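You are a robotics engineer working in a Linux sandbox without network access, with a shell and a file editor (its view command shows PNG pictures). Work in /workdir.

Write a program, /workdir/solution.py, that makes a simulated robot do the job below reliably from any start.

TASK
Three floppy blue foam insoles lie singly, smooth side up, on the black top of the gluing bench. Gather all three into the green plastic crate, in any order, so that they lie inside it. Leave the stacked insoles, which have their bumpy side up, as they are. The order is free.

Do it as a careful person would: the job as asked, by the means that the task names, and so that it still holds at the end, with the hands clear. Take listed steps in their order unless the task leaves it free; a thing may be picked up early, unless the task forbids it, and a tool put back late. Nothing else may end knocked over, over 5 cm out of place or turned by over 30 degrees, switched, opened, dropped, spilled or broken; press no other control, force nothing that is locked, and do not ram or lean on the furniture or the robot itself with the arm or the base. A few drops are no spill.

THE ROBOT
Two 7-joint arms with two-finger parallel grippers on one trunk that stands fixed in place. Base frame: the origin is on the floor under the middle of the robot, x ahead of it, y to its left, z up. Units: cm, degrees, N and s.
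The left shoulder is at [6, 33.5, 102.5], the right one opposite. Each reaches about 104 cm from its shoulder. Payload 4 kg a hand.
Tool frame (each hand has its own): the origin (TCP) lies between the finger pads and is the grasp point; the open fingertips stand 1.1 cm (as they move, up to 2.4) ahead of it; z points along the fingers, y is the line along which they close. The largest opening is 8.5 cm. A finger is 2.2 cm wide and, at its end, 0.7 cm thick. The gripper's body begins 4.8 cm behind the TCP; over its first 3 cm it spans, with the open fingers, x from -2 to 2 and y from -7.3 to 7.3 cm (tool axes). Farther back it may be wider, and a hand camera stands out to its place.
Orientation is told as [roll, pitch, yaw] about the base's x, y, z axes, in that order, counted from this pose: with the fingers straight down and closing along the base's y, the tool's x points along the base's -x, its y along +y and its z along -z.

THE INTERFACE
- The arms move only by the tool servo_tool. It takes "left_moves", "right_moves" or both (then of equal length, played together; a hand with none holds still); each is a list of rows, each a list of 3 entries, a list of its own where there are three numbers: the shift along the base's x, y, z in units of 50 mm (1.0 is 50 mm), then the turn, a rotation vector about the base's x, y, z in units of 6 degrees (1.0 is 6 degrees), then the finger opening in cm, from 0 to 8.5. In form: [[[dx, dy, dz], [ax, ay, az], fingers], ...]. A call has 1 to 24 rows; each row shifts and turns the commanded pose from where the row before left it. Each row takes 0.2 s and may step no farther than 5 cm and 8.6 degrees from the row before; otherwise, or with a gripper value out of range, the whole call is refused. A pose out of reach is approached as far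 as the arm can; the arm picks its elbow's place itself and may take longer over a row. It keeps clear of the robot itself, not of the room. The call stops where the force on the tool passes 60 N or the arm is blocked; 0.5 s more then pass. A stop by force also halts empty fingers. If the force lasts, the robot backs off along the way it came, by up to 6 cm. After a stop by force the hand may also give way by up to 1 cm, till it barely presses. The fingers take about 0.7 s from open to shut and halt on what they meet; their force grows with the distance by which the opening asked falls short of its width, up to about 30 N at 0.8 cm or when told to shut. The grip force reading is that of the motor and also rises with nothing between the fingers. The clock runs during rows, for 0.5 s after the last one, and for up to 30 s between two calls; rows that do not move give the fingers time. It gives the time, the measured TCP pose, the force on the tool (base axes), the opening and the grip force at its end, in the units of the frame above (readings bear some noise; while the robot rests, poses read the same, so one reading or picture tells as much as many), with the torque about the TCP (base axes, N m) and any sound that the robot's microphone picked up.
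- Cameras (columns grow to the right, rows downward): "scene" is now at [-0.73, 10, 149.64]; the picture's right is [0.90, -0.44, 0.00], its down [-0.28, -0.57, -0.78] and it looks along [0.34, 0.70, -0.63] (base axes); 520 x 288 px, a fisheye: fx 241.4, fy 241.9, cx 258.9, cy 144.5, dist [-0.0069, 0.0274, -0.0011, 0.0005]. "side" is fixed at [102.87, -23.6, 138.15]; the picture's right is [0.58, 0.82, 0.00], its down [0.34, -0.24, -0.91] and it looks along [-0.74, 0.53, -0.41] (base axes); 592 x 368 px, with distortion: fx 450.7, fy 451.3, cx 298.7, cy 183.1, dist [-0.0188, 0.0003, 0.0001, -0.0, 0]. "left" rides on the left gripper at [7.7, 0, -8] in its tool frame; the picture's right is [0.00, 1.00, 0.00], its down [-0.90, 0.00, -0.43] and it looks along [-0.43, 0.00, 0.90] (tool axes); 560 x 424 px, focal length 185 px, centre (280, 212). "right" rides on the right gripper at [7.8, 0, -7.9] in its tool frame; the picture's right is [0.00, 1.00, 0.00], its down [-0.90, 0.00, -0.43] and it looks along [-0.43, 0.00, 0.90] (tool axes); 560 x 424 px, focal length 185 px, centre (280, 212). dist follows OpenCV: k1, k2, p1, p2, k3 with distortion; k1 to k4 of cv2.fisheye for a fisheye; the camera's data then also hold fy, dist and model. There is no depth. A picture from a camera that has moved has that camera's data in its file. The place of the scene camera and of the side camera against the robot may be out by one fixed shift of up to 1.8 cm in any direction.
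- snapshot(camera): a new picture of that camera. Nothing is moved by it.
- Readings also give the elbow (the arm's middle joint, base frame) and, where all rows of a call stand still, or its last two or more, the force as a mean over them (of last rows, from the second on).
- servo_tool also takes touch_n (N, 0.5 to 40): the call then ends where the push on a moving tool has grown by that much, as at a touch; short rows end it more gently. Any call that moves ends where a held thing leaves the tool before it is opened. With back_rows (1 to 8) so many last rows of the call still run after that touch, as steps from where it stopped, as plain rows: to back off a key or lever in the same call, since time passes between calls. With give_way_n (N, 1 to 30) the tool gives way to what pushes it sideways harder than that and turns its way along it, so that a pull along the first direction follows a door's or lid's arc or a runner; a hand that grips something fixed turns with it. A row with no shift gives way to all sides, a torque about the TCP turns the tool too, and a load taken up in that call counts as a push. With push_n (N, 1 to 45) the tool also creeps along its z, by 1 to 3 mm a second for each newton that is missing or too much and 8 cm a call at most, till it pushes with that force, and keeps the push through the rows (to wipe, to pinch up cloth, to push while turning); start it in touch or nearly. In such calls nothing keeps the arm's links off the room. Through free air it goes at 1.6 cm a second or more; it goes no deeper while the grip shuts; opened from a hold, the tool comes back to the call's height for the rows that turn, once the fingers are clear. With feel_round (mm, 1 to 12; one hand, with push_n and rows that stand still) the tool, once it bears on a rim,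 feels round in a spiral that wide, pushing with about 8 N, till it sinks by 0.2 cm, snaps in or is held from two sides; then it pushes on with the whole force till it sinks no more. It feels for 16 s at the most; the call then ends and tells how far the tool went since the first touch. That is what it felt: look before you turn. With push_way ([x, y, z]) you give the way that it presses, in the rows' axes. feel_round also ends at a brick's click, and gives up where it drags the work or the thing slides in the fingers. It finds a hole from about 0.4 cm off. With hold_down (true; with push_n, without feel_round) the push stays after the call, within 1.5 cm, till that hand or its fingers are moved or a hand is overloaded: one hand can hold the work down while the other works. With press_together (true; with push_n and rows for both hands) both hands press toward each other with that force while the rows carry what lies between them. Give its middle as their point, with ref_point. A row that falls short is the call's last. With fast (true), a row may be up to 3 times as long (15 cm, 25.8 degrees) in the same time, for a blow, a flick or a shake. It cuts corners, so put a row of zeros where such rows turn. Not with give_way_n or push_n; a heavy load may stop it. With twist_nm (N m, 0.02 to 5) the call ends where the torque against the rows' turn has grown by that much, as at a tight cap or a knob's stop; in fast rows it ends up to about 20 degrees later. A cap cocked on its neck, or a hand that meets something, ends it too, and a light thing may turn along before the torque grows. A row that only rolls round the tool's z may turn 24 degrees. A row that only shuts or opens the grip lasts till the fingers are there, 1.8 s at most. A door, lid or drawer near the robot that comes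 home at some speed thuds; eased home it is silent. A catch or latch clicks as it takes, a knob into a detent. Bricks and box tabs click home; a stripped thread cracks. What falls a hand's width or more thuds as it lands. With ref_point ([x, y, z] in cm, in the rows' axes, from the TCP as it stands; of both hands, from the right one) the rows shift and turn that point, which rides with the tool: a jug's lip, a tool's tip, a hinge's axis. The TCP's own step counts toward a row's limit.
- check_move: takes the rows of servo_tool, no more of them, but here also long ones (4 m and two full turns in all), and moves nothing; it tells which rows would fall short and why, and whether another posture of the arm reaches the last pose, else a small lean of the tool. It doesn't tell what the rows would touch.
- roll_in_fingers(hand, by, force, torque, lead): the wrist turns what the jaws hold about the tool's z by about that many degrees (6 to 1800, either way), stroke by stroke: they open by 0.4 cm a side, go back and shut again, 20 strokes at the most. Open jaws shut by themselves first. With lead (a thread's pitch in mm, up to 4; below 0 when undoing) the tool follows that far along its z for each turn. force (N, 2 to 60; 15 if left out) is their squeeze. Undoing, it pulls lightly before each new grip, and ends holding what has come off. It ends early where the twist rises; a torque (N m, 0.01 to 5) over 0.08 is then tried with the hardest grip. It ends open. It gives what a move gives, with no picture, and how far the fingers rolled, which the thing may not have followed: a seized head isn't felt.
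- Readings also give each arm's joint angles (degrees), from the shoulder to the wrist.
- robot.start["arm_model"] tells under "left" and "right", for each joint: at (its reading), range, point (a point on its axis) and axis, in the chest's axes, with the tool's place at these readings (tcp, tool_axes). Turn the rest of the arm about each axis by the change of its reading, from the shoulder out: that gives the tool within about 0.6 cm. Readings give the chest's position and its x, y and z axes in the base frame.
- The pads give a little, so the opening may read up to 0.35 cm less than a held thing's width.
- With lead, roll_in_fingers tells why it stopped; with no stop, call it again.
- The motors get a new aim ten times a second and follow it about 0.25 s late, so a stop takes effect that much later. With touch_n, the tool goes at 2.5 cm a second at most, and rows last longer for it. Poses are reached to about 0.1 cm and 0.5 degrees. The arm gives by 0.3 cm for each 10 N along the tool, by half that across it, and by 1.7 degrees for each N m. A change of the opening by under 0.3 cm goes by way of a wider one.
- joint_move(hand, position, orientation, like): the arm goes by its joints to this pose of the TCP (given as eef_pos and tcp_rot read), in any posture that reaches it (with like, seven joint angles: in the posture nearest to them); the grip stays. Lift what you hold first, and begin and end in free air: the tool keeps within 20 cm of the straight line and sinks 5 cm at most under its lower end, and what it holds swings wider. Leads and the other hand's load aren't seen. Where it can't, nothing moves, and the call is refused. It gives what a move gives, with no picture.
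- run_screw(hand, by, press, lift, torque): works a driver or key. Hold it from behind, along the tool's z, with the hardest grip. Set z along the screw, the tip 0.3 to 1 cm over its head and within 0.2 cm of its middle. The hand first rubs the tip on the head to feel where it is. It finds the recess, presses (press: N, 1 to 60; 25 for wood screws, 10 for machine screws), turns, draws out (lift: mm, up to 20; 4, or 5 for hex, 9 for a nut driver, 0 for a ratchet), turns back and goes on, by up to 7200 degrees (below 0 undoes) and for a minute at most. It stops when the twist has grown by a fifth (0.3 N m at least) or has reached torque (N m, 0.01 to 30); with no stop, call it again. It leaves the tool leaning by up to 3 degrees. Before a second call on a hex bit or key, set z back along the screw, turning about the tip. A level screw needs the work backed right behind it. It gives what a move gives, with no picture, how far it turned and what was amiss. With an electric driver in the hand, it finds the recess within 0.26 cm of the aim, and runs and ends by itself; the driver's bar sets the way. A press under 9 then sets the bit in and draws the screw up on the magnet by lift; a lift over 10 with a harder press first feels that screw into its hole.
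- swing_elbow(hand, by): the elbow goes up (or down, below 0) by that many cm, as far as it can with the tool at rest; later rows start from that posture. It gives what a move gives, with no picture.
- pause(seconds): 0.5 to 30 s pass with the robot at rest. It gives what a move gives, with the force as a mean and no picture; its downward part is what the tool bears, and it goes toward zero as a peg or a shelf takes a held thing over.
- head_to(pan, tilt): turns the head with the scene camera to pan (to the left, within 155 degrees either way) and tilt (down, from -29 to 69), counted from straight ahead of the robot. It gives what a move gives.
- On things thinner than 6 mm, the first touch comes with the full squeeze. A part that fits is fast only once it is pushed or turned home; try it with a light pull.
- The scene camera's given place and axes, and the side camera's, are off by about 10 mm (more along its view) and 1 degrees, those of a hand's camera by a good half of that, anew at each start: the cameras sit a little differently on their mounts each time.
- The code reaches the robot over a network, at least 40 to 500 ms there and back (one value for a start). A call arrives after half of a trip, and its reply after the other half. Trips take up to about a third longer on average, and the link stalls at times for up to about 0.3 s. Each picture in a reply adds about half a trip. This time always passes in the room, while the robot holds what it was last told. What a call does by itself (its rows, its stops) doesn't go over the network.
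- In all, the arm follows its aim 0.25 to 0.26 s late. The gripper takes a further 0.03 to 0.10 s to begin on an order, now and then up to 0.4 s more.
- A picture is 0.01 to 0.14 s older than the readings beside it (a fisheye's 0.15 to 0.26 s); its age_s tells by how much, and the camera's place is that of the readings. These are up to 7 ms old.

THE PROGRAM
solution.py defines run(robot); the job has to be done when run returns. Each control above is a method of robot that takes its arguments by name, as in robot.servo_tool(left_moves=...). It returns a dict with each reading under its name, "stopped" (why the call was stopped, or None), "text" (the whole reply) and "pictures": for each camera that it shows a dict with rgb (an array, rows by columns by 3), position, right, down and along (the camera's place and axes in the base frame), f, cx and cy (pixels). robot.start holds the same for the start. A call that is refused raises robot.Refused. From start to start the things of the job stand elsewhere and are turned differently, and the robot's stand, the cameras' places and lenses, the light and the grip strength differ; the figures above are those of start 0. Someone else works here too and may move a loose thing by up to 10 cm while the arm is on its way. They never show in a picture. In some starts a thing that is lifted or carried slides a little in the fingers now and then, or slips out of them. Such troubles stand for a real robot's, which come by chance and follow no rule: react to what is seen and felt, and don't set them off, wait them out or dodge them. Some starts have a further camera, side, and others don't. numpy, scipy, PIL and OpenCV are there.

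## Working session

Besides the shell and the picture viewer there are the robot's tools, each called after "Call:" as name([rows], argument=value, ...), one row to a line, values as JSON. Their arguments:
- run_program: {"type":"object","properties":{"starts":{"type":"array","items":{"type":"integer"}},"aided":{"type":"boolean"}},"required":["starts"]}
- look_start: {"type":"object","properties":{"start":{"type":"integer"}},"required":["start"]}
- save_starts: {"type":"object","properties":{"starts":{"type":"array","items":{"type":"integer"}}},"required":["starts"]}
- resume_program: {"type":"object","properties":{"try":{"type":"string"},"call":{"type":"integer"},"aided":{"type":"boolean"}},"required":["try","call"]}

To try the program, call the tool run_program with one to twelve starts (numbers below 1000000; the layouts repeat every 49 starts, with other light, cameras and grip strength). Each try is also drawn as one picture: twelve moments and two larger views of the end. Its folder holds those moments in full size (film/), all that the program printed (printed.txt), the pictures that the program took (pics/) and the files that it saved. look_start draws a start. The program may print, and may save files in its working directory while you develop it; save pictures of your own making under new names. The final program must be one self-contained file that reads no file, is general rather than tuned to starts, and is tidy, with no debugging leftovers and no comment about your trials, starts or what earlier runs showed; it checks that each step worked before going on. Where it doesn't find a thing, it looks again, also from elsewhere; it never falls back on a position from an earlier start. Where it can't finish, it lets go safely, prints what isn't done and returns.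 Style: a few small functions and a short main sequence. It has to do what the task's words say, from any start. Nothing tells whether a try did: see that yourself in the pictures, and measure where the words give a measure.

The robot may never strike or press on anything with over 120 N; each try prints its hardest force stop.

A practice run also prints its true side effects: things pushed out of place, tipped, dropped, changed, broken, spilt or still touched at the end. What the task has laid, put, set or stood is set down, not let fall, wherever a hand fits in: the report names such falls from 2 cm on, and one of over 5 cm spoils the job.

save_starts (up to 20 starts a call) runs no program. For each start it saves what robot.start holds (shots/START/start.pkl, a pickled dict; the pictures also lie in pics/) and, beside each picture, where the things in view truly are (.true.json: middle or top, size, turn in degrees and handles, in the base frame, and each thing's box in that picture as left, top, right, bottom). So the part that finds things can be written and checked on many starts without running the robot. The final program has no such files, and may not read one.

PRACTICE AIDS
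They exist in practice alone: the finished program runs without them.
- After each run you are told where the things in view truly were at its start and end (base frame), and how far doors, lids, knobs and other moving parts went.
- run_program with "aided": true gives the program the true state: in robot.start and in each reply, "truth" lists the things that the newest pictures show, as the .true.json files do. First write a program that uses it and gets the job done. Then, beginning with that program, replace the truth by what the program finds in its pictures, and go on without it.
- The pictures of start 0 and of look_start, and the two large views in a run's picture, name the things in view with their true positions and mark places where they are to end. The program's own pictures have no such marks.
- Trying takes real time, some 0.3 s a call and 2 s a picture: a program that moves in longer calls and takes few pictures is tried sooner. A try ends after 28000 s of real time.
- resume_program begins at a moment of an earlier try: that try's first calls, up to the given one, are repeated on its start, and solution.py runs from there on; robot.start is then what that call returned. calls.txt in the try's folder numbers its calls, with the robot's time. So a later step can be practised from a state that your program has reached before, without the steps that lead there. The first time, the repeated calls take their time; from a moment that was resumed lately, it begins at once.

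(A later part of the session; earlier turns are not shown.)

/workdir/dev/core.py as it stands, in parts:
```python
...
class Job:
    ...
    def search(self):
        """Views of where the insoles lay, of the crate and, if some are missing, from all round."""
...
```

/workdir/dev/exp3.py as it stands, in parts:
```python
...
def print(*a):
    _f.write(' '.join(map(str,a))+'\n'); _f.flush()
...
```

Call:
run_program(starts=[1,5,9,14,19,22,27,31,34,39,44,47], aided=true)

```text
start 1: the program ran to its end; ended at 246 s after 110 calls; force stops 0; side effects: none; picture: runs/051_start1/film.png
truly, at the start (base frame, cm): size 43 right insole middle [39.4, 18.0, 72.5]; spare crate top [29.4, 74.8, 73.2], turned -54.0 degrees; size 43 right insole middle [39.4, 30.0, 72.5]; size 43 right insole middle [39.4, 6.0, 72.5]
truly, at the end (base frame, cm): size 43 right insole middle [35.2, 66.1, 73.7]; spare crate top [29.4, 74.8, 73.2], turned -54.0 degrees; size 43 right insole middle [28.8, 75.1, 73.7]; size 43 right insole middle [22.1, 83.4, 73.7]
truly, parts that move: glue roller turns from 0 (shut) to 360 (open) degrees: 0 at the start, 0 to 0 on the way, 0 at the end; pressure roller turns from 0 (shut) to 360 (open) degrees: 0 at the start, 0 to 0 on the way, 0 at the end; gluer switch turns from -45 (shut) to 45 (open) degrees: -45 at the start, -45 to -45 on the way, -45 at the end; belt switch turns from -45 (shut) to 45 (open) degrees: -45 at the start, -45 to -45 on the way, -45 at the end; belt speed dial turns from -45 (shut) to 45 (open) degrees: -45 at the start, -45 to -45 on the way, -45 at the end
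Setback: cut
Setback: cut
Setback: cut
Setback: cut
Setback: cut
Setback: cut
Done: all three insoles lie in the crate.

start 5: the program ran to its end; ended at 219 s after 101 calls; force stops 0; side effects: none; picture: runs/051_start5/film.png
truly, at the start (base frame, cm): size 43 right insole middle [39.4, 23.0, 72.5]; spare crate top [28.3, 76.7, 73.2], turned 17.0 degrees; size 43 right insole middle [39.4, 35.0, 72.5]; size 43 right insole middle [39.4, 11.0, 72.5]
truly, at the end (base frame, cm): size 43 right insole middle [17.6, 72.7, 73.7]; spare crate top [28.3, 76.7, 73.2], turned 17.0 degrees; size 43 right insole middle [28.0, 75.9, 73.7]; size 43 right insole middle [38.5, 79.0, 73.7]
truly, parts that move: glue roller turns from 0 (shut) to 360 (open) degrees: 0 at the start, 0 to 0 on the way, 0 at the end; pressure roller turns from 0 (shut) to 360 (open) degrees: 0 at the start, 0 to 0 on the way, 0 at the end; gluer switch turns from -45 (shut) to 45 (open) degrees: -45 at the start, -45 to -45 on the way, -45 at the end; belt switch turns from -45 (shut) to 45 (open) degrees: -45 at the start, -45 to -45 on the way, -45 at the end; belt speed dial turns from -45 (shut) to 45 (open) degrees: -45 at the start, -45 to -45 on the way, -45 at the end
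Setback: cut
Setback: cut
Setback: cut
Setback: cut
Done: all three insoles lie in the crate.

start 9: the program ran to its end; ended at 194 s after 101 calls; force stops 0; side effects: none; picture: runs/051_start9/film.png
truly, at the start (base frame, cm): size 43 right insole middle [39.4, 23.0, 72.5]; spare crate top [31.7, 78.7, 73.2], turned -42.0 degrees; size 43 right insole middle [39.4, 35.0, 72.5]; size 43 right insole middle [39.4, 11.0, 72.5]
truly, at the end (base frame, cm): size 43 right insole middle [39.0, 71.3, 73.7]; spare crate top [31.7, 78.7, 73.2], turned -42.0 degrees; size 43 right insole middle [30.9, 78.7, 73.7]; size 43 right insole middle [22.8, 86.1, 73.7]
truly, parts that move: glue roller turns from 0 (shut) to 360 (open) degrees: 0 at the start, 0 to 0 on the way, 0 at the end; pressure roller turns from 0 (shut) to 360 (open) degrees: 0 at the start, 0 to 0 on the way, 0 at the end; gluer switch turns from -45 (shut) to 45 (open) degrees: -45 at the start, -45 to -45 on the way, -45 at the end
Setback: cut
Setback: cut
Setback: cut
Done: all three insoles lie in the crate.

start 14: the program ran to its end; ended at 202 s after 96 calls; force stops 0; side effects: none; picture: runs/051_start14/film.png
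truly, at the start (base frame, cm): size 43 right insole middle [58.3, -4.5, 72.5]; spare crate top [81.5, 35.5, 73.2], turned 143.0 degrees; size 43 right insole middle [66.8, 4.0, 72.5]; size 43 right insole middle [49.8, -13.0, 72.5]
truly, at the end (base frame, cm): size 43 right insole middle [71.2, 43.9, 73.7]; spare crate top [81.5, 35.5, 73.2], turned 143.0 degrees; size 43 right insole middle [80.1, 37.4, 73.7]; size 43 right insole middle [75.7, 40.8, 74.5]; spare crate middle [81.5, 35.5, 82.0], turned 143.0 degrees; size 43 left insole middle [64.3, -74.1, 96.3]; size 43 left insole middle [61.7, -70.4, 88.6]; size 43 left insole middle [63.1, -72.3, 92.0]; size 43 left insole middle [62.2, -70.9, 89.5]; size 43 left insole middle [63.8, -72.8, 92.8]; size 43 left insole middle [64.0, -73.8, 93.7]; size 43 left insole middle [62.8, -72.3, 90.3]; size 43 left insole middle [63.6, -72.1, 91.1]; size 43 left insole middle [64.8, -74.4, 95.3]; size 43 left insole middle [62.2, -70.6, 87.7]; size 43 left insole middle [65.0, -73.9, 94.5]
Setback: cut
Could not withdraw the hand: cut
Done: all three insoles lie in the crate.

start 19: the program ran to its end; ended at 258 s after 147 calls; force stops 0; side effects: none; picture: runs/051_start19/film.png
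truly, at the start (base frame, cm): size 43 right insole middle [39.4, 23.0, 72.5]; spare crate top [43.3, 69.5, 73.3], turned -91.0 degrees; size 43 right insole middle [39.4, 35.0, 72.5]; size 43 right insole middle [39.4, 11.0, 72.5]
truly, at the end (base frame, cm): size 43 right insole middle [42.8, 70.3, 73.9]; spare crate top [43.3, 69.5, 73.3], turned -91.0 degrees; size 43 right insole middle [42.3, 59.3, 73.8]; size 43 right insole middle [43.2, 81.1, 73.9]
truly, parts that move: glue roller turns from 0 (shut) to 360 (open) degrees: 0 at the start, 0 to 0 on the way, 0 at the end; belt switch turns from -45 (shut) to 45 (open) degrees: -45 at the start, -45 to -45 on the way, -45 at the end; belt speed dial turns from -45 (shut) to 45 (open) degrees: -45 at the start, -45 to -45 on the way, -45 at the end; pressure roller turns from 0 (shut) to 360 (open) degrees: 0 at the start, 0 to 0 on the way, 0 at the end; gluer switch turns from -45 (shut) to 45 (open) degrees: -45 at the start, -45 to -45 on the way, -45 at the end; heater switch turns from -45 (shut) to 45 (open) degrees: -45 at the start, -45 to -45 on the way, -45 at the end; temperature dial turns from -45 (shut) to 45 (open) degrees: 0 at the start, 0 to 0 on the way, 0 at the end
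Setback: cut
Setback: cut
Setback: cut
Setback: the crate is not where it was
Setback: cut
Setback: the grasp came up empty
Setback: cut
Setback: cut
Setback: cut
Setback: the crate is not where it was
Done: all three insoles lie in the crate.

start 22: the program ran to its end; ended at 198 s after 94 calls; force stops 0; side effects: none; picture: runs/051_start22/film.png
truly, at the start (base frame, cm): size 43 right insole middle [39.4, 23.0, 72.5]; spare crate top [32.6, 89.8, 73.2], turned 124.0 degrees; size 43 right insole middle [39.4, 35.0, 72.5]; size 43 right insole middle [39.4, 11.0, 72.5]
truly, at the end (base frame, cm): size 43 right insole middle [38.3, 80.8, 73.7]; spare crate top [32.6, 89.8, 73.2], turned 124.0 degrees; size 43 right insole middle [32.1, 89.8, 73.7]; size 43 right insole middle [25.5, 98.9, 73.7]
truly, parts that move: gluer switch turns from -45 (shut) to 45 (open) degrees: -45 at the start, -45 to -45 on the way, -45 at the end; glue roller turns from 0 (shut) to 360 (open) degrees: 0 at the start, 0 to 0 on the way, 0 at the end; pressure roller turns from 0 (shut) to 360 (open) degrees: 0 at the start, 0 to 0 on the way, 0 at the end; belt switch turns from -45 (shut) to 45 (open) degrees: -45 at the start, -45 to -45 on the way, -45 at the end; belt speed dial turns from -45 (shut) to 45 (open) degrees: -45 at the start, -45 to -45 on the way, -45 at the end; heater switch turns from -45 (shut) to 45 (open) degrees: -45 at the start, -45 to -45 on the way, -45 at the end; temperature dial turns from -45 (shut) to 45 (open) degrees: 0 at the start, 0 to 0 on the way, 0 at the end; emergency stop slides from 0 (shut) to 7 (open) mm: 0 at the start, 0 to 0 on the way, 0 at the end
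Setback: cut
Setback: cut
Done: all three insoles lie in the crate.

start 27: the program ran to its end; ended at 242 s after 100 calls; force stops 0; side effects: none; picture: runs/051_start27/film.png
truly, at the start (base frame, cm): size 43 right insole middle [44.4, 23.0, 72.5]; spare crate top [38.8, 68.5, 73.2], turned -177.0 degrees; size 43 right insole middle [44.4, 35.0, 72.5]; size 43 right insole middle [44.4, 11.0, 72.5]
truly, at the end (base frame, cm): size 43 right insole middle [49.6, 68.5, 73.7]; spare crate top [38.8, 68.5, 73.2], turned -177.0 degrees; size 43 right insole middle [38.1, 67.8, 73.7]; size 43 right insole middle [27.1, 67.3, 73.7]
truly, parts that move: glue roller turns from 0 (shut) to 360 (open) degrees: 0 at the start, 0 to 0 on the way, 0 at the end; pressure roller turns from 0 (shut) to 360 (open) degrees: 0 at the start, 0 to 0 on the way, 0 at the end; belt switch turns from -45 (shut) to 45 (open) degrees: -45 at the start, -45 to -45 on the way, -45 at the end; belt speed dial turns from -45 (shut) to 45 (open) degrees: -45 at the start, -45 to -45 on the way, -45 at the end
Setback: cut
Setback: cut
Setback: cut
Done: all three insoles lie in the crate.

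start 31: the program ran to its end; ended at 255 s after 122 calls; force stops 0; side effects: none; picture: runs/051_start31/film.png
truly, at the start (base frame, cm): size 43 right insole middle [44.4, 18.0, 72.5]; spare crate top [45.5, 62.0, 73.5], turned -83.0 degrees; size 43 right insole middle [45.1, 29.9, 72.7]; size 43 right insole middle [44.4, 6.0, 72.5]; spare crate middle [45.4, 62.1, 82.3], turned -83.0 degrees
truly, at the end (base frame, cm): size 43 right insole middle [44.8, 61.9, 73.7]; spare crate top [45.9, 61.8, 73.2], turned -82.0 degrees; size 43 right insole middle [43.9, 73.0, 73.7]; size 43 right insole middle [46.9, 51.3, 73.7]
truly, parts that move: glue roller turns from 0 (shut) to 360 (open) degrees: 0 at the start, 0 to 0 on the way, 0 at the end; gluer switch turns from -45 (shut) to 45 (open) degrees: -45 at the start, -45 to -45 on the way, -45 at the end; belt switch turns from -45 (shut) to 45 (open) degrees: -45 at the start, -45 to -45 on the way, -45 at the end; pressure roller turns from 0 (shut) to 360 (open) degrees: 0 at the start, 0 to 0 on the way, 0 at the end; belt speed dial turns from -45 (shut) to 45 (open) degrees: -45 at the start, -45 to -45 on the way, -45 at the end; heater switch turns from -45 (shut) to 45 (open) degrees: -45 at the start, -45 to -45 on the way, -45 at the end
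Setback: cut
Done: all three insoles lie in the crate.

start 34: the program ran to its end; ended at 232 s after 109 calls; force stops 0; side effects: none; picture: runs/051_start34/film.png
truly, at the start (base frame, cm): size 43 right insole middle [39.4, 23.0, 72.5]; spare crate top [29.5, 72.7, 73.2], turned 150.0 degrees; size 43 right insole middle [39.4, 35.0, 72.5]; size 43 right insole middle [39.4, 11.0, 72.5]; spare crate middle [29.5, 72.7, 82.0], turned 150.0 degrees
truly, at the end (base frame, cm): size 43 right insole middle [28.7, 72.5, 73.7]; spare crate top [29.5, 72.7, 73.2], turned 150.0 degrees; size 43 right insole middle [19.3, 78.3, 73.7]; size 43 right insole middle [38.4, 66.9, 73.7]
truly, parts that move: glue roller turns from 0 (shut) to 360 (open) degrees: 0 at the start, 0 to 0 on the way, 0 at the end; gluer switch turns from -45 (shut) to 45 (open) degrees: -45 at the start, -45 to -45 on the way, -45 at the end; belt switch turns from -45 (shut) to 45 (open) degrees: -45 at the start, -45 to -45 on the way, -45 at the end; pressure roller turns from 0 (shut) to 360 (open) degrees: 0 at the start, 0 to 0 on the way, 0 at the end
Setback: cut
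Done: all three insoles lie in the crate.

start 39: the program ran to its end; ended at 231 s after 121 calls; force stops 0; side effects: none; picture: runs/051_start39/film.png
truly, at the start (base frame, cm): size 43 right insole middle [39.4, 23.0, 72.5]; spare crate top [39.5, 68.4, 73.2], turned 86.0 degrees; size 43 right insole middle [39.4, 35.0, 72.5]; size 43 right insole middle [39.4, 11.0, 72.5]
truly, at the end (base frame, cm): size 43 right insole middle [39.5, 69.7, 73.7]; spare crate top [39.5, 68.4, 73.2], turned 86.0 degrees; size 43 right insole middle [39.9, 79.8, 73.7]; size 43 right insole middle [38.0, 57.9, 73.7]
truly, parts that move: glue roller turns from 0 (shut) to 360 (open) degrees: 0 at the start, 0 to 0 on the way, 0 at the end; belt switch turns from -45 (shut) to 45 (open) degrees: -45 at the start, -45 to -45 on the way, -45 at the end; gluer switch turns from -45 (shut) to 45 (open) degrees: -45 at the start, -45 to -45 on the way, -45 at the end; belt speed dial turns from -45 (shut) to 45 (open) degrees: -45 at the start, -45 to -45 on the way, -45 at the end; heater switch turns from -45 (shut) to 45 (open) degrees: -45 at the start, -45 to -45 on the way, -45 at the end
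Setback: cut
Setback: cut
Setback: cut
Setback: cut
Setback: cut
Done: all three insoles lie in the crate.

start 44: the program ran to its end; ended at 233 s after 109 calls; force stops 0; side effects: none; picture: runs/051_start44/film.png
truly, at the start (base frame, cm): size 43 right insole middle [44.4, 18.0, 72.5]; spare crate top [34.2, 77.7, 73.2], turned -37.0 degrees; size 43 right insole middle [44.4, 30.0, 72.5]; size 43 right insole middle [44.4, 6.0, 72.5]
truly, at the end (base frame, cm): size 43 right insole middle [42.3, 70.8, 73.7]; spare crate top [34.2, 77.7, 73.2], turned -37.0 degrees; size 43 right insole middle [33.6, 77.9, 73.7]; size 43 right insole middle [24.7, 84.2, 73.7]
truly, parts that move: glue roller turns from 0 (shut) to 360 (open) degrees: 0 at the start, 0 to 0 on the way, 0 at the end; pressure roller turns from 0 (shut) to 360 (open) degrees: 0 at the start, 0 to 0 on the way, 0 at the end; gluer switch turns from -45 (shut) to 45 (open) degrees: -45 at the start, -45 to -45 on the way, -45 at the end; belt switch turns from -45 (shut) to 45 (open) degrees: -45 at the start, -45 to -45 on the way, -45 at the end; belt speed dial turns from -45 (shut) to 45 (open) degrees: -45 at the start, -45 to -45 on the way, -45 at the end; heater switch turns from -45 (shut) to 45 (open) degrees: -45 at the start, -45 to -45 on the way, -45 at the end
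Setback: cut
Setback: cut
Setback: cut
Setback: cut
Setback: cut
Done: all three insoles lie in the crate.

start 47: the program ran to its end; ended at 221 s after 109 calls; force stops 0; side effects: none; picture: runs/051_start47/film.png
truly, at the start (base frame, cm): size 43 right insole middle [39.4, 23.0, 72.5]; spare crate top [27.4, 76.1, 73.2], turned -171.0 degrees; size 43 right insole middle [39.4, 35.0, 72.5]; size 43 right insole middle [39.4, 11.0, 72.5]
truly, at the end (base frame, cm): size 43 right insole middle [37.6, 77.3, 73.7]; spare crate top [27.4, 76.1, 73.2], turned -171.0 degrees; size 43 right insole middle [26.7, 75.3, 73.7]; size 43 right insole middle [16.4, 73.3, 73.7]
truly, parts that move: glue roller turns from 0 (shut) to 360 (open) degrees: 0 at the start, 0 to 0 on the way, 0 at the end; pressure roller turns from 0 (shut) to 360 (open) degrees: 0 at the start, 0 to 0 on the way, 0 at the end; gluer switch turns from -45 (shut) to 45 (open) degrees: -45 at the start, -45 to -45 on the way, -45 at the end; belt switch turns from -45 (shut) to 45 (open) degrees: -45 at the start, -45 to -45 on the way, -45 at the end; belt speed dial turns from -45 (shut) to 45 (open) degrees: -45 at the start, -45 to -45 on the way, -45 at the end; heater switch turns from -45 (shut) to 45 (open) degrees: -45 at the start, -45 to -45 on the way, -45 at the end
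Setback: cut
Setback: cut
Setback: cut
Setback: cut
Done: all three insoles lie in the crate.
```

```bash
cd /workdir && cp dev/core.py solution.py; grep -E '==|!!|##' runs/051_start19/log.txt | grep -v recheck | cut -c1-200; grep -B8 'came up empty' runs/051_start19/log.txt | cut -c1-170
```

```text
  == get_bearings (np.float64(72.96902117755181), array([39.36, 23.01]), array([41.86, 76.49,  0.  ]), 'left')
  == survey (np.float64(72.773194264041), array([39.82, 23.58]), array([ 0.38,  0.21,  0.1 ,  0.27,  0.62, -0.15]))
  == locate_crate [43.41 69.65 89.37]
  == find_loose ([([42.7, 10.2, 177.2], 1, 0.99), ([42.5, 22.2, 177.3], 1, 0.96), ([42.5, 34.3, 177.5], 1, 0.93)], np.float64(0.0), 0)
  ## cut 1 of 2
  !! pick cut
  == locate_crate [43.41 69.65 89.37]
  == find_loose ([([42.6, 10.3, 177.2], 1, 0.98), ([42.5, 22.3, 177.4], 1, 0.96), ([42.4, 34.3, 177.5], 1, 0.93)], np.float64(0.0), 0)
  == pick (np.float64(71.98), (np.float64(1.0), np.float64(-0.0)))
  == locate_crate [43.22 69.46 88.75]
  == find_leaning None
  == deliver 1
  == locate_crate [43.31 69.5  88.82]
  == find_loose ([([42.6, 10.2, 177.2], 1, 0.99), ([42.5, 34.3, 177.5], 1, 0.93)], np.float64(1.041237113402062), 1)
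  ## cut 5 of 6
  !! pick cut
  == locate_crate [42.87 70.72 89.38]
  == find_loose ([([42.6, 10.3, 177.2], 1, 0.98), ([42.5, 34.3, 177.5], 1, 0.93)], np.float64(1.041237113402062), 1)
  == pick (np.float64(71.98), (np.float64(1.0), np.float64(-0.0)))
  ## cut 4 of 7
  !! deliver cut
  == locate_crate [43.18 69.49 88.6 ]
  !! deliver the crate is not where it was
  == locate_crate [43.19 69.45 88.55]
  == find_leaning None
  == deliver 2
  == locate_crate [43.21 69.42 88.88]
  ## cut 3 of 9
  == locate_crate [43.16 69.29 89.05]
  == find_loose ([([42.7, 10.2, 177.2], 1, 0.99)], np.float64(2.0463917525773194), 2)
  ## cut 4 of 14
  !! pick the grasp came up empty
  == locate_crate [43.16 69.29 89.05]
  == find_loose ([([42.6, 10.3, 177.2], 1, 0.99)], np.float64(2.0463917525773194), 2)
  == plan_slide [0. 3.]
  ## cut 1 of 6
  !! slide cut
  == locate_crate [43.28 69.27 89.23]
  == find_loose ([([42.6, 10.6, 177.7], 1, 1.0)], np.float64(2.0257731958762886), 2)
  ## cut 2 of 6
  !! pick cut
  == locate_crate [43.15 70.32 89.06]
  == find_loose ([([42.6, 10.6, 177.7], 1, 1.0)], np.float64(2.0257731958762886), 2)
  ## cut 4 of 6
  !! pick cut
  == locate_crate [42.77 70.47 89.89]
  == find_loose ([([42.6, 10.6, 177.7], 1, 1.0)], np.float64(2.0257731958762886), 2)
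  == pick (np.float64(71.98), (np.float64(1.0), np.float64(-0.0)))
  == locate_crate [43.4  69.42 89.15]
  !! deliver the crate is not where it was
  == locate_crate [43.37 69.45 88.98]
  ## cut 4 of 8
  == find_leaning None
  == deliver 3
  == locate_crate [43.36 69.36 89.22]
88 snap 35 take_one/pick/recheck/look
  == recheck [([42.5, 10.2, 177.2], 1, 0.35)]
89 servo l t160 [42.67, 10.17, 75.96] [-0.2, 0.2, 177.2] F [-0.2, 0.2, -0.5] w 8.52 g 0.0  take_one/pick/move/steer
90 servo l t161 [42.56, 10.06, 74.34] [0.1, 0.0, 177.2] F [-0.2, -0.7, 0.5] w 8.52 g 0.2  take_one/pick/feel_down/steer
  ## cut 4 of 14
91 servo l t163 [42.7, 10.17, 75.35] [0.2, 0.0, 177.3] F [-0.7, 0.8, 0.6] w 5.32 g 0.0  take_one/pick/grip/steer
92 snap 36 fetch/take_one/pick/look
93 servo l t166 [42.57, 10.21, 75.3] [-0.2, 0.3, 177.3] F [1.0, 1.2, -0.1] w 8.46 g 0.0  take_one/pick/grip/steer
  !! pick the grasp came up empty
```

```bash
cd /workdir && cmp solution.py dev/core.py && md5sum solution.py && python3 - <<'E'
import glob,re,random
tried={int(re.search(r'start(\d+)',d).group(1)) for d in glob.glob('runs/*_start*')}
random.seed(7)
lay=list(range(49)); random.shuffle(lay)
out=[]
for l in lay:
    while True:
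        s=49*random.randrange(20,20400)+l
        if s not in tried: break
    out.append(s)
for i in range(0,49,12): print(out[i:i+12],[s%49 for s in out[i:i+12]])
E
```

```text
7d33b3d978e6fb8619dd24ff31fa2bc2  solution.py
[598902, 157430, 880446, 101788, 907147, 96724, 994858, 331648, 798047, 854735, 687564, 505368] [24, 42, 14, 15, 10, 47, 11, 16, 33, 28, 45, 31]
[748553, 941151, 728581, 581572, 482277, 399852, 289611, 392921, 132444, 923280, 483090, 844251] [29, 8, 0, 40, 19, 12, 21, 39, 46, 22, 48, 30]
[795945, 552493, 721624, 463331, 978743, 118517, 190519, 822998, 672355, 265852, 550177, 245002] [38, 18, 1, 36, 17, 35, 7, 43, 26, 27, 5, 2]
[786071, 678094, 63940, 125624, 897066, 921010, 504734, 547089, 563209, 955345, 798480, 932087] [13, 32, 44, 37, 23, 6, 34, 4, 3, 41, 25, 9]
[733452] [20]
```

Call:
run_program(starts=[598902,157430,880446,101788,907147,96724,994858,331648,798047,854735,687564,505368])

```text
start 598902: the program ran to its end; ended at 229 s after 107 calls; force stops 0; side effects: none; picture: runs/052_start598902/film.png
truly, at the start (base frame, cm): size 43 right insole middle [39.4, 23.0, 72.5]; spare crate top [40.5, 70.7, 73.2], turned -100.0 degrees; size 43 right insole middle [39.4, 35.0, 72.5]; size 43 right insole middle [39.4, 11.0, 72.5]
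truly, at the end (base frame, cm): size 43 right insole middle [40.1, 71.3, 73.7]; spare crate top [40.5, 70.7, 73.2], turned -100.0 degrees; size 43 right insole middle [41.8, 82.2, 73.7]; size 43 right insole middle [38.0, 60.4, 73.7]
truly, parts that move: glue roller turns from 0 (shut) to 360 (open) degrees: 0 at the start, 0 to 0 on the way, 0 at the end; belt switch turns from -45 (shut) to 45 (open) degrees: -45 at the start, -45 to -45 on the way, -45 at the end; belt speed dial turns from -45 (shut) to 45 (open) degrees: -45 at the start, -45 to -45 on the way, -45 at the end; gluer switch turns from -45 (shut) to 45 (open) degrees: -45 at the start, -45 to -45 on the way, -45 at the end; heater switch turns from -45 (shut) to 45 (open) degrees: -45 at the start, -45 to -45 on the way, -45 at the end; temperature dial turns from -45 (shut) to 45 (open) degrees: 0 at the start, 0 to 0 on the way, 0 at the end
Done: all three insoles lie in the crate.

start 157430: the program ran to its end; ended at 193 s after 89 calls; force stops 0; side effects: none; picture: runs/052_start157430/film.png
truly, at the start (base frame, cm): size 43 right insole middle [39.4, 23.0, 72.5]; spare crate top [29.1, 76.7, 73.2], turned -30.0 degrees; size 43 right insole middle [39.4, 35.0, 72.5]; size 43 right insole middle [39.4, 11.0, 72.5]
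truly, at the end (base frame, cm): size 43 right insole middle [37.9, 70.8, 73.7]; spare crate top [29.1, 76.7, 73.2], turned -30.0 degrees; size 43 right insole middle [28.4, 76.6, 73.7]; size 43 right insole middle [18.7, 81.8, 73.7]
truly, parts that move: glue roller turns from 0 (shut) to 360 (open) degrees: 0 at the start, 0 to 0 on the way, 0 at the end; pressure roller turns from 0 (shut) to 360 (open) degrees: 0 at the start, 0 to 0 on the way, 0 at the end; gluer switch turns from -45 (shut) to 45 (open) degrees: -45 at the start, -45 to -45 on the way, -45 at the end; belt switch turns from -45 (shut) to 45 (open) degrees: -45 at the start, -45 to -45 on the way, -45 at the end; belt speed dial turns from -45 (shut) to 45 (open) degrees: -45 at the start, -45 to -45 on the way, -45 at the end
Done: all three insoles lie in the crate.

start 880446: the program ran to its end; ended at 223 s after 95 calls; force stops 0; side effects: none; picture: runs/052_start880446/film.png
truly, at the start (base frame, cm): size 43 right insole middle [58.3, -4.5, 72.5]; spare crate top [81.5, 35.5, 73.2], turned 143.0 degrees; size 43 right insole middle [66.8, 4.0, 72.5]; size 43 right insole middle [49.8, -13.0, 72.5]
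truly, at the end (base frame, cm): size 43 right insole middle [71.2, 44.0, 73.7]; spare crate top [81.5, 35.5, 73.2], turned 143.0 degrees; size 43 right insole middle [79.8, 37.6, 73.7]; size 43 right insole middle [75.5, 40.7, 74.5]; size 43 left insole middle [64.3, -74.1, 96.3]; size 43 left insole middle [63.1, -72.3, 92.0]; size 43 left insole middle [61.7, -70.4, 88.6]; size 43 left insole middle [62.2, -70.9, 89.5]; size 43 left insole middle [63.8, -72.8, 92.8]; size 43 left insole middle [64.0, -73.8, 93.7]; size 43 left insole middle [64.8, -74.4, 95.3]; size 43 left insole middle [63.6, -72.1, 91.1]; size 43 left insole middle [62.8, -72.3, 90.3]; size 43 left insole middle [65.0, -73.9, 94.5]; size 43 left insole middle [62.2, -70.6, 87.7]; size 43 left insole middle [62.2, -70.4, 86.9]
truly, parts that move: handle of the glue can turns from 0 (shut) to 90 (open) degrees: -0 at the start, -0 to -0 on the way, -0 at the end
Done: all three insoles lie in the crate.

start 101788: the program ran to its end; ended at 186 s after 91 calls; force stops 0; side effects: none; picture: runs/052_start101788/film.png
truly, at the start (base frame, cm): size 43 right insole middle [39.4, 18.0, 72.5]; spare crate top [28.1, 71.8, 73.2], turned 70.0 degrees; size 43 right insole middle [39.4, 30.0, 72.5]; size 43 right insole middle [39.4, 6.0, 72.5]
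truly, at the end (base frame, cm): size 43 right insole middle [24.2, 62.0, 73.7]; spare crate top [28.1, 71.8, 73.2], turned 70.0 degrees; size 43 right insole middle [27.9, 72.8, 73.7]; size 43 right insole middle [31.5, 82.8, 73.7]
truly, parts that move: glue roller turns from 0 (shut) to 360 (open) degrees: 0 at the start, 0 to 0 on the way, 0 at the end; pressure roller turns from 0 (shut) to 360 (open) degrees: 0 at the start, 0 to 0 on the way, 0 at the end; gluer switch turns from -45 (shut) to 45 (open) degrees: -45 at the start, -45 to -45 on the way, -45 at the end; belt switch turns from -45 (shut) to 45 (open) degrees: -45 at the start, -45 to -45 on the way, -45 at the end; belt speed dial turns from -45 (shut) to 45 (open) degrees: -45 at the start, -45 to -45 on the way, -45 at the end; heater switch turns from -45 (shut) to 45 (open) degrees: -45 at the start, -45 to -45 on the way, -45 at the end; temperature dial turns from -45 (shut) to 45 (open) degrees: 0 at the start, 0 to 0 on the way, 0 at the end
Done: all three insoles lie in the crate.

start 907147: the program ran to its end; ended at 204 s after 91 calls; force stops 0; side effects: none; picture: runs/052_start907147/film.png
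truly, at the start (base frame, cm): size 43 right insole middle [39.4, 18.0, 72.5]; spare crate top [31.5, 69.1, 73.2], turned 43.0 degrees; size 43 right insole middle [39.4, 30.0, 72.5]; size 43 right insole middle [39.4, 6.0, 72.5]; spare crate middle [31.5, 69.1, 82.0], turned 43.0 degrees
truly, at the end (base frame, cm): size 43 right insole middle [23.8, 60.9, 73.7]; spare crate top [31.5, 69.1, 73.2], turned 43.0 degrees; size 43 right insole middle [31.2, 68.0, 73.7]; size 43 right insole middle [39.6, 75.8, 73.7]
truly, parts that move: glue roller turns from 0 (shut) to 360 (open) degrees: 0 at the start, 0 to 0 on the way, 0 at the end; pressure roller turns from 0 (shut) to 360 (open) degrees: 0 at the start, 0 to 0 on the way, 0 at the end; gluer switch turns from -45 (shut) to 45 (open) degrees: -45 at the start, -45 to -45 on the way, -45 at the end; belt switch turns from -45 (shut) to 45 (open) degrees: -45 at the start, -45 to -45 on the way, -45 at the end; belt speed dial turns from -45 (shut) to 45 (open) degrees: -45 at the start, -45 to -45 on the way, -45 at the end; heater switch turns from -45 (shut) to 45 (open) degrees: -45 at the start, -45 to -45 on the way, -45 at the end; temperature dial turns from -45 (shut) to 45 (open) degrees: 0 at the start, 0 to 0 on the way, 0 at the end
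Done: all three insoles lie in the crate.

start 96724: the program ran to its end; ended at 193 s after 89 calls; force stops 0; side effects: none; picture: runs/052_start96724/film.png
truly, at the start (base frame, cm): size 43 right insole middle [39.4, 23.0, 72.5]; spare crate top [27.4, 76.1, 73.2], turned -171.0 degrees; size 43 right insole middle [39.4, 35.0, 72.5]; size 43 right insole middle [39.4, 11.0, 72.5]
truly, at the end (base frame, cm): size 43 right insole middle [38.0, 77.2, 73.7]; spare crate top [27.4, 76.1, 73.2], turned -171.0 degrees; size 43 right insole middle [27.1, 75.3, 73.7]; size 43 right insole middle [16.3, 73.2, 73.7]
truly, parts that move: glue roller turns from 0 (shut) to 360 (open) degrees: 0 at the start, 0 to 0 on the way, 0 at the end; pressure roller turns from 0 (shut) to 360 (open) degrees: 0 at the start, 0 to 0 on the way, 0 at the end; gluer switch turns from -45 (shut) to 45 (open) degrees: -45 at the start, -45 to -45 on the way, -45 at the end; belt switch turns from -45 (shut) to 45 (open) degrees: -45 at the start, -45 to -45 on the way, -45 at the end; belt speed dial turns from -45 (shut) to 45 (open) degrees: -45 at the start, -45 to -45 on the way, -45 at the end; heater switch turns from -45 (shut) to 45 (open) degrees: -45 at the start, -45 to -45 on the way, -45 at the end
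Done: all three insoles lie in the crate.

start 994858: the program ran to its end; ended at 194 s after 91 calls; force stops 0; side effects: none; picture: runs/052_start994858/film.png
truly, at the start (base frame, cm): size 43 right insole middle [39.4, 18.0, 72.5]; spare crate top [29.0, 83.7, 73.2], turned -31.0 degrees; size 43 right insole middle [39.4, 30.0, 72.5]; size 43 right insole middle [39.4, 6.0, 72.5]
truly, at the end (base frame, cm): size 43 right insole middle [37.6, 77.8, 73.7]; spare crate top [29.0, 83.7, 73.2], turned -31.0 degrees; size 43 right insole middle [28.4, 83.7, 73.7]; size 43 right insole middle [19.0, 89.5, 73.7]
truly, parts that move: glue roller turns from 0 (shut) to 360 (open) degrees: 0 at the start, 0 to 0 on the way, 0 at the end; pressure roller turns from 0 (shut) to 360 (open) degrees: 0 at the start, 0 to 0 on the way, 0 at the end; gluer switch turns from -45 (shut) to 45 (open) degrees: -45 at the start, -45 to -45 on the way, -45 at the end; belt switch turns from -45 (shut) to 45 (open) degrees: -45 at the start, -45 to -45 on the way, -45 at the end; belt speed dial turns from -45 (shut) to 45 (open) degrees: -45 at the start, -45 to -45 on the way, -45 at the end; heater switch turns from -45 (shut) to 45 (open) degrees: -45 at the start, -45 to -45 on the way, -45 at the end; temperature dial turns from -45 (shut) to 45 (open) degrees: 0 at the start, 0 to 0 on the way, 0 at the end
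Done: all three insoles lie in the crate.

start 331648: the program ran to its end; ended at 218 s after 89 calls; force stops 0; side effects: none; picture: runs/052_start331648/film.png
truly, at the start (base frame, cm): size 43 right insole middle [39.4, 23.0, 72.5]; spare crate top [31.8, 78.1, 73.2], turned -87.0 degrees; size 43 right insole middle [39.4, 35.0, 72.5]; size 43 right insole middle [39.4, 11.0, 72.5]
truly, at the end (base frame, cm): size 43 right insole middle [31.6, 67.8, 73.7]; spare crate top [31.8, 78.1, 73.2], turned -87.0 degrees; size 43 right insole middle [31.7, 78.6, 73.7]; size 43 right insole middle [30.3, 89.5, 73.7]
truly, parts that move: glue roller turns from 0 (shut) to 360 (open) degrees: 0 at the start, 0 to 0 on the way, 0 at the end; pressure roller turns from 0 (shut) to 360 (open) degrees: 0 at the start, 0 to 0 on the way, 0 at the end; gluer switch turns from -45 (shut) to 45 (open) degrees: -45 at the start, -45 to -45 on the way, -45 at the end; belt switch turns from -45 (shut) to 45 (open) degrees: -45 at the start, -45 to -45 on the way, -45 at the end; belt speed dial turns from -45 (shut) to 45 (open) degrees: -45 at the start, -45 to -45 on the way, -45 at the end; heater switch turns from -45 (shut) to 45 (open) degrees: -45 at the start, -45 to -45 on the way, -45 at the end; temperature dial turns from -45 (shut) to 45 (open) degrees: 0 at the start, 0 to 0 on the way, 0 at the end
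Done: all three insoles lie in the crate.

start 798047: the program ran to its end; ended at 200 s after 91 calls; force stops 0; side effects: none; picture: runs/052_start798047/film.png
truly, at the start (base frame, cm): size 43 right insole middle [39.4, 23.0, 72.5]; spare crate top [30.9, 78.8, 73.2], turned 92.0 degrees; size 43 right insole middle [39.4, 35.0, 72.5]; size 43 right insole middle [39.4, 11.0, 72.5]
truly, at the end (base frame, cm): size 43 right insole middle [30.8, 68.2, 73.7]; spare crate top [30.9, 78.8, 73.2], turned 92.0 degrees; size 43 right insole middle [30.2, 79.3, 73.7]; size 43 right insole middle [29.8, 90.2, 73.7]
truly, parts that move: glue roller turns from 0 (shut) to 360 (open) degrees: 0 at the start, 0 to 0 on the way, 0 at the end; pressure roller turns from 0 (shut) to 360 (open) degrees: 0 at the start, 0 to 0 on the way, 0 at the end; gluer switch turns from -45 (shut) to 45 (open) degrees: -45 at the start, -45 to -45 on the way, -45 at the end; belt switch turns from -45 (shut) to 45 (open) degrees: -45 at the start, -45 to -45 on the way, -45 at the end; belt speed dial turns from -45 (shut) to 45 (open) degrees: -45 at the start, -45 to -45 on the way, -45 at the end
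Done: all three insoles lie in the crate.

start 854735: the program ran to its end; ended at 188 s after 89 calls; force stops 0; side effects: none; picture: runs/052_start854735/film.png
truly, at the start (base frame, cm): size 43 right insole middle [39.4, 23.0, 72.5]; spare crate top [31.4, 66.9, 73.2], turned -179.0 degrees; size 43 right insole middle [39.4, 35.0, 72.5]; size 43 right insole middle [39.4, 11.0, 72.5]
truly, at the end (base frame, cm): size 43 right insole middle [41.9, 66.3, 73.7]; spare crate top [31.4, 66.9, 73.2], turned -179.0 degrees; size 43 right insole middle [31.0, 66.3, 73.7]; size 43 right insole middle [19.9, 65.9, 73.7]
truly, parts that move: glue roller turns from 0 (shut) to 360 (open) degrees: 0 at the start, 0 to 0 on the way, 0 at the end; pressure roller turns from 0 (shut) to 360 (open) degrees: 0 at the start, 0 to 0 on the way, 0 at the end; gluer switch turns from -45 (shut) to 45 (open) degrees: -45 at the start, -45 to -45 on the way, -45 at the end
Done: all three insoles lie in the crate.

start 687564: the program ran to its end; ended at 204 s after 89 calls; force stops 0; side effects: none; picture: runs/052_start687564/film.png
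truly, at the start (base frame, cm): size 43 right insole middle [39.4, 18.0, 72.5]; spare crate top [30.4, 76.9, 73.2], turned -64.0 degrees; size 43 right insole middle [39.4, 30.0, 72.5]; size 43 right insole middle [39.4, 6.0, 72.5]; spare crate middle [30.4, 76.9, 82.0], turned -64.0 degrees
truly, at the end (base frame, cm): size 43 right insole middle [34.5, 66.9, 73.7]; spare crate top [30.4, 76.9, 73.2], turned -64.0 degrees; size 43 right insole middle [29.7, 76.9, 73.7]; size 43 right insole middle [24.8, 87.0, 73.7]
truly, parts that move: glue roller turns from 0 (shut) to 360 (open) degrees: 0 at the start, 0 to 0 on the way, 0 at the end; pressure roller turns from 0 (shut) to 360 (open) degrees: 0 at the start, 0 to 0 on the way, 0 at the end; gluer switch turns from -45 (shut) to 45 (open) degrees: -45 at the start, -45 to -45 on the way, -45 at the end; belt switch turns from -45 (shut) to 45 (open) degrees: -45 at the start, -45 to -45 on the way, -45 at the end; belt speed dial turns from -45 (shut) to 45 (open) degrees: -45 at the start, -45 to -45 on the way, -45 at the end; heater switch turns from -45 (shut) to 45 (open) degrees: -45 at the start, -45 to -45 on the way, -45 at the end; temperature dial turns from -45 (shut) to 45 (open) degrees: 0 at the start, 0 to 0 on the way, 0 at the end
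Done: all three insoles lie in the crate.

start 505368: the program ran to its end; ended at 254 s after 119 calls; force stops 0; side effects: none; picture: runs/052_start505368/film.png
truly, at the start (base frame, cm): size 43 right insole middle [44.4, 18.0, 72.5]; spare crate top [45.5, 62.0, 73.5], turned -83.0 degrees; size 43 right insole middle [45.1, 29.9, 72.7]; size 43 right insole middle [44.4, 6.0, 72.5]; spare crate middle [45.4, 62.1, 82.3], turned -83.0 degrees
truly, at the end (base frame, cm): size 43 right insole middle [45.6, 61.9, 73.7]; spare crate top [45.9, 61.9, 73.2], turned -82.0 degrees; size 43 right insole middle [43.9, 73.2, 73.7]; size 43 right insole middle [46.7, 51.2, 73.7]
truly, parts that move: glue roller turns from 0 (shut) to 360 (open) degrees: 0 at the start, 0 to 0 on the way, 0 at the end; gluer switch turns from -45 (shut) to 45 (open) degrees: -45 at the start, -45 to -45 on the way, -45 at the end; belt switch turns from -45 (shut) to 45 (open) degrees: -45 at the start, -45 to -45 on the way, -45 at the end; pressure roller turns from 0 (shut) to 360 (open) degrees: 0 at the start, 0 to 0 on the way, 0 at the end; belt speed dial turns from -45 (shut) to 45 (open) degrees: -45 at the start, -45 to -45 on the way, -45 at the end; heater switch turns from -45 (shut) to 45 (open) degrees: -45 at the start, -45 to -45 on the way, -45 at the end
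Done: all three insoles lie in the crate.
```

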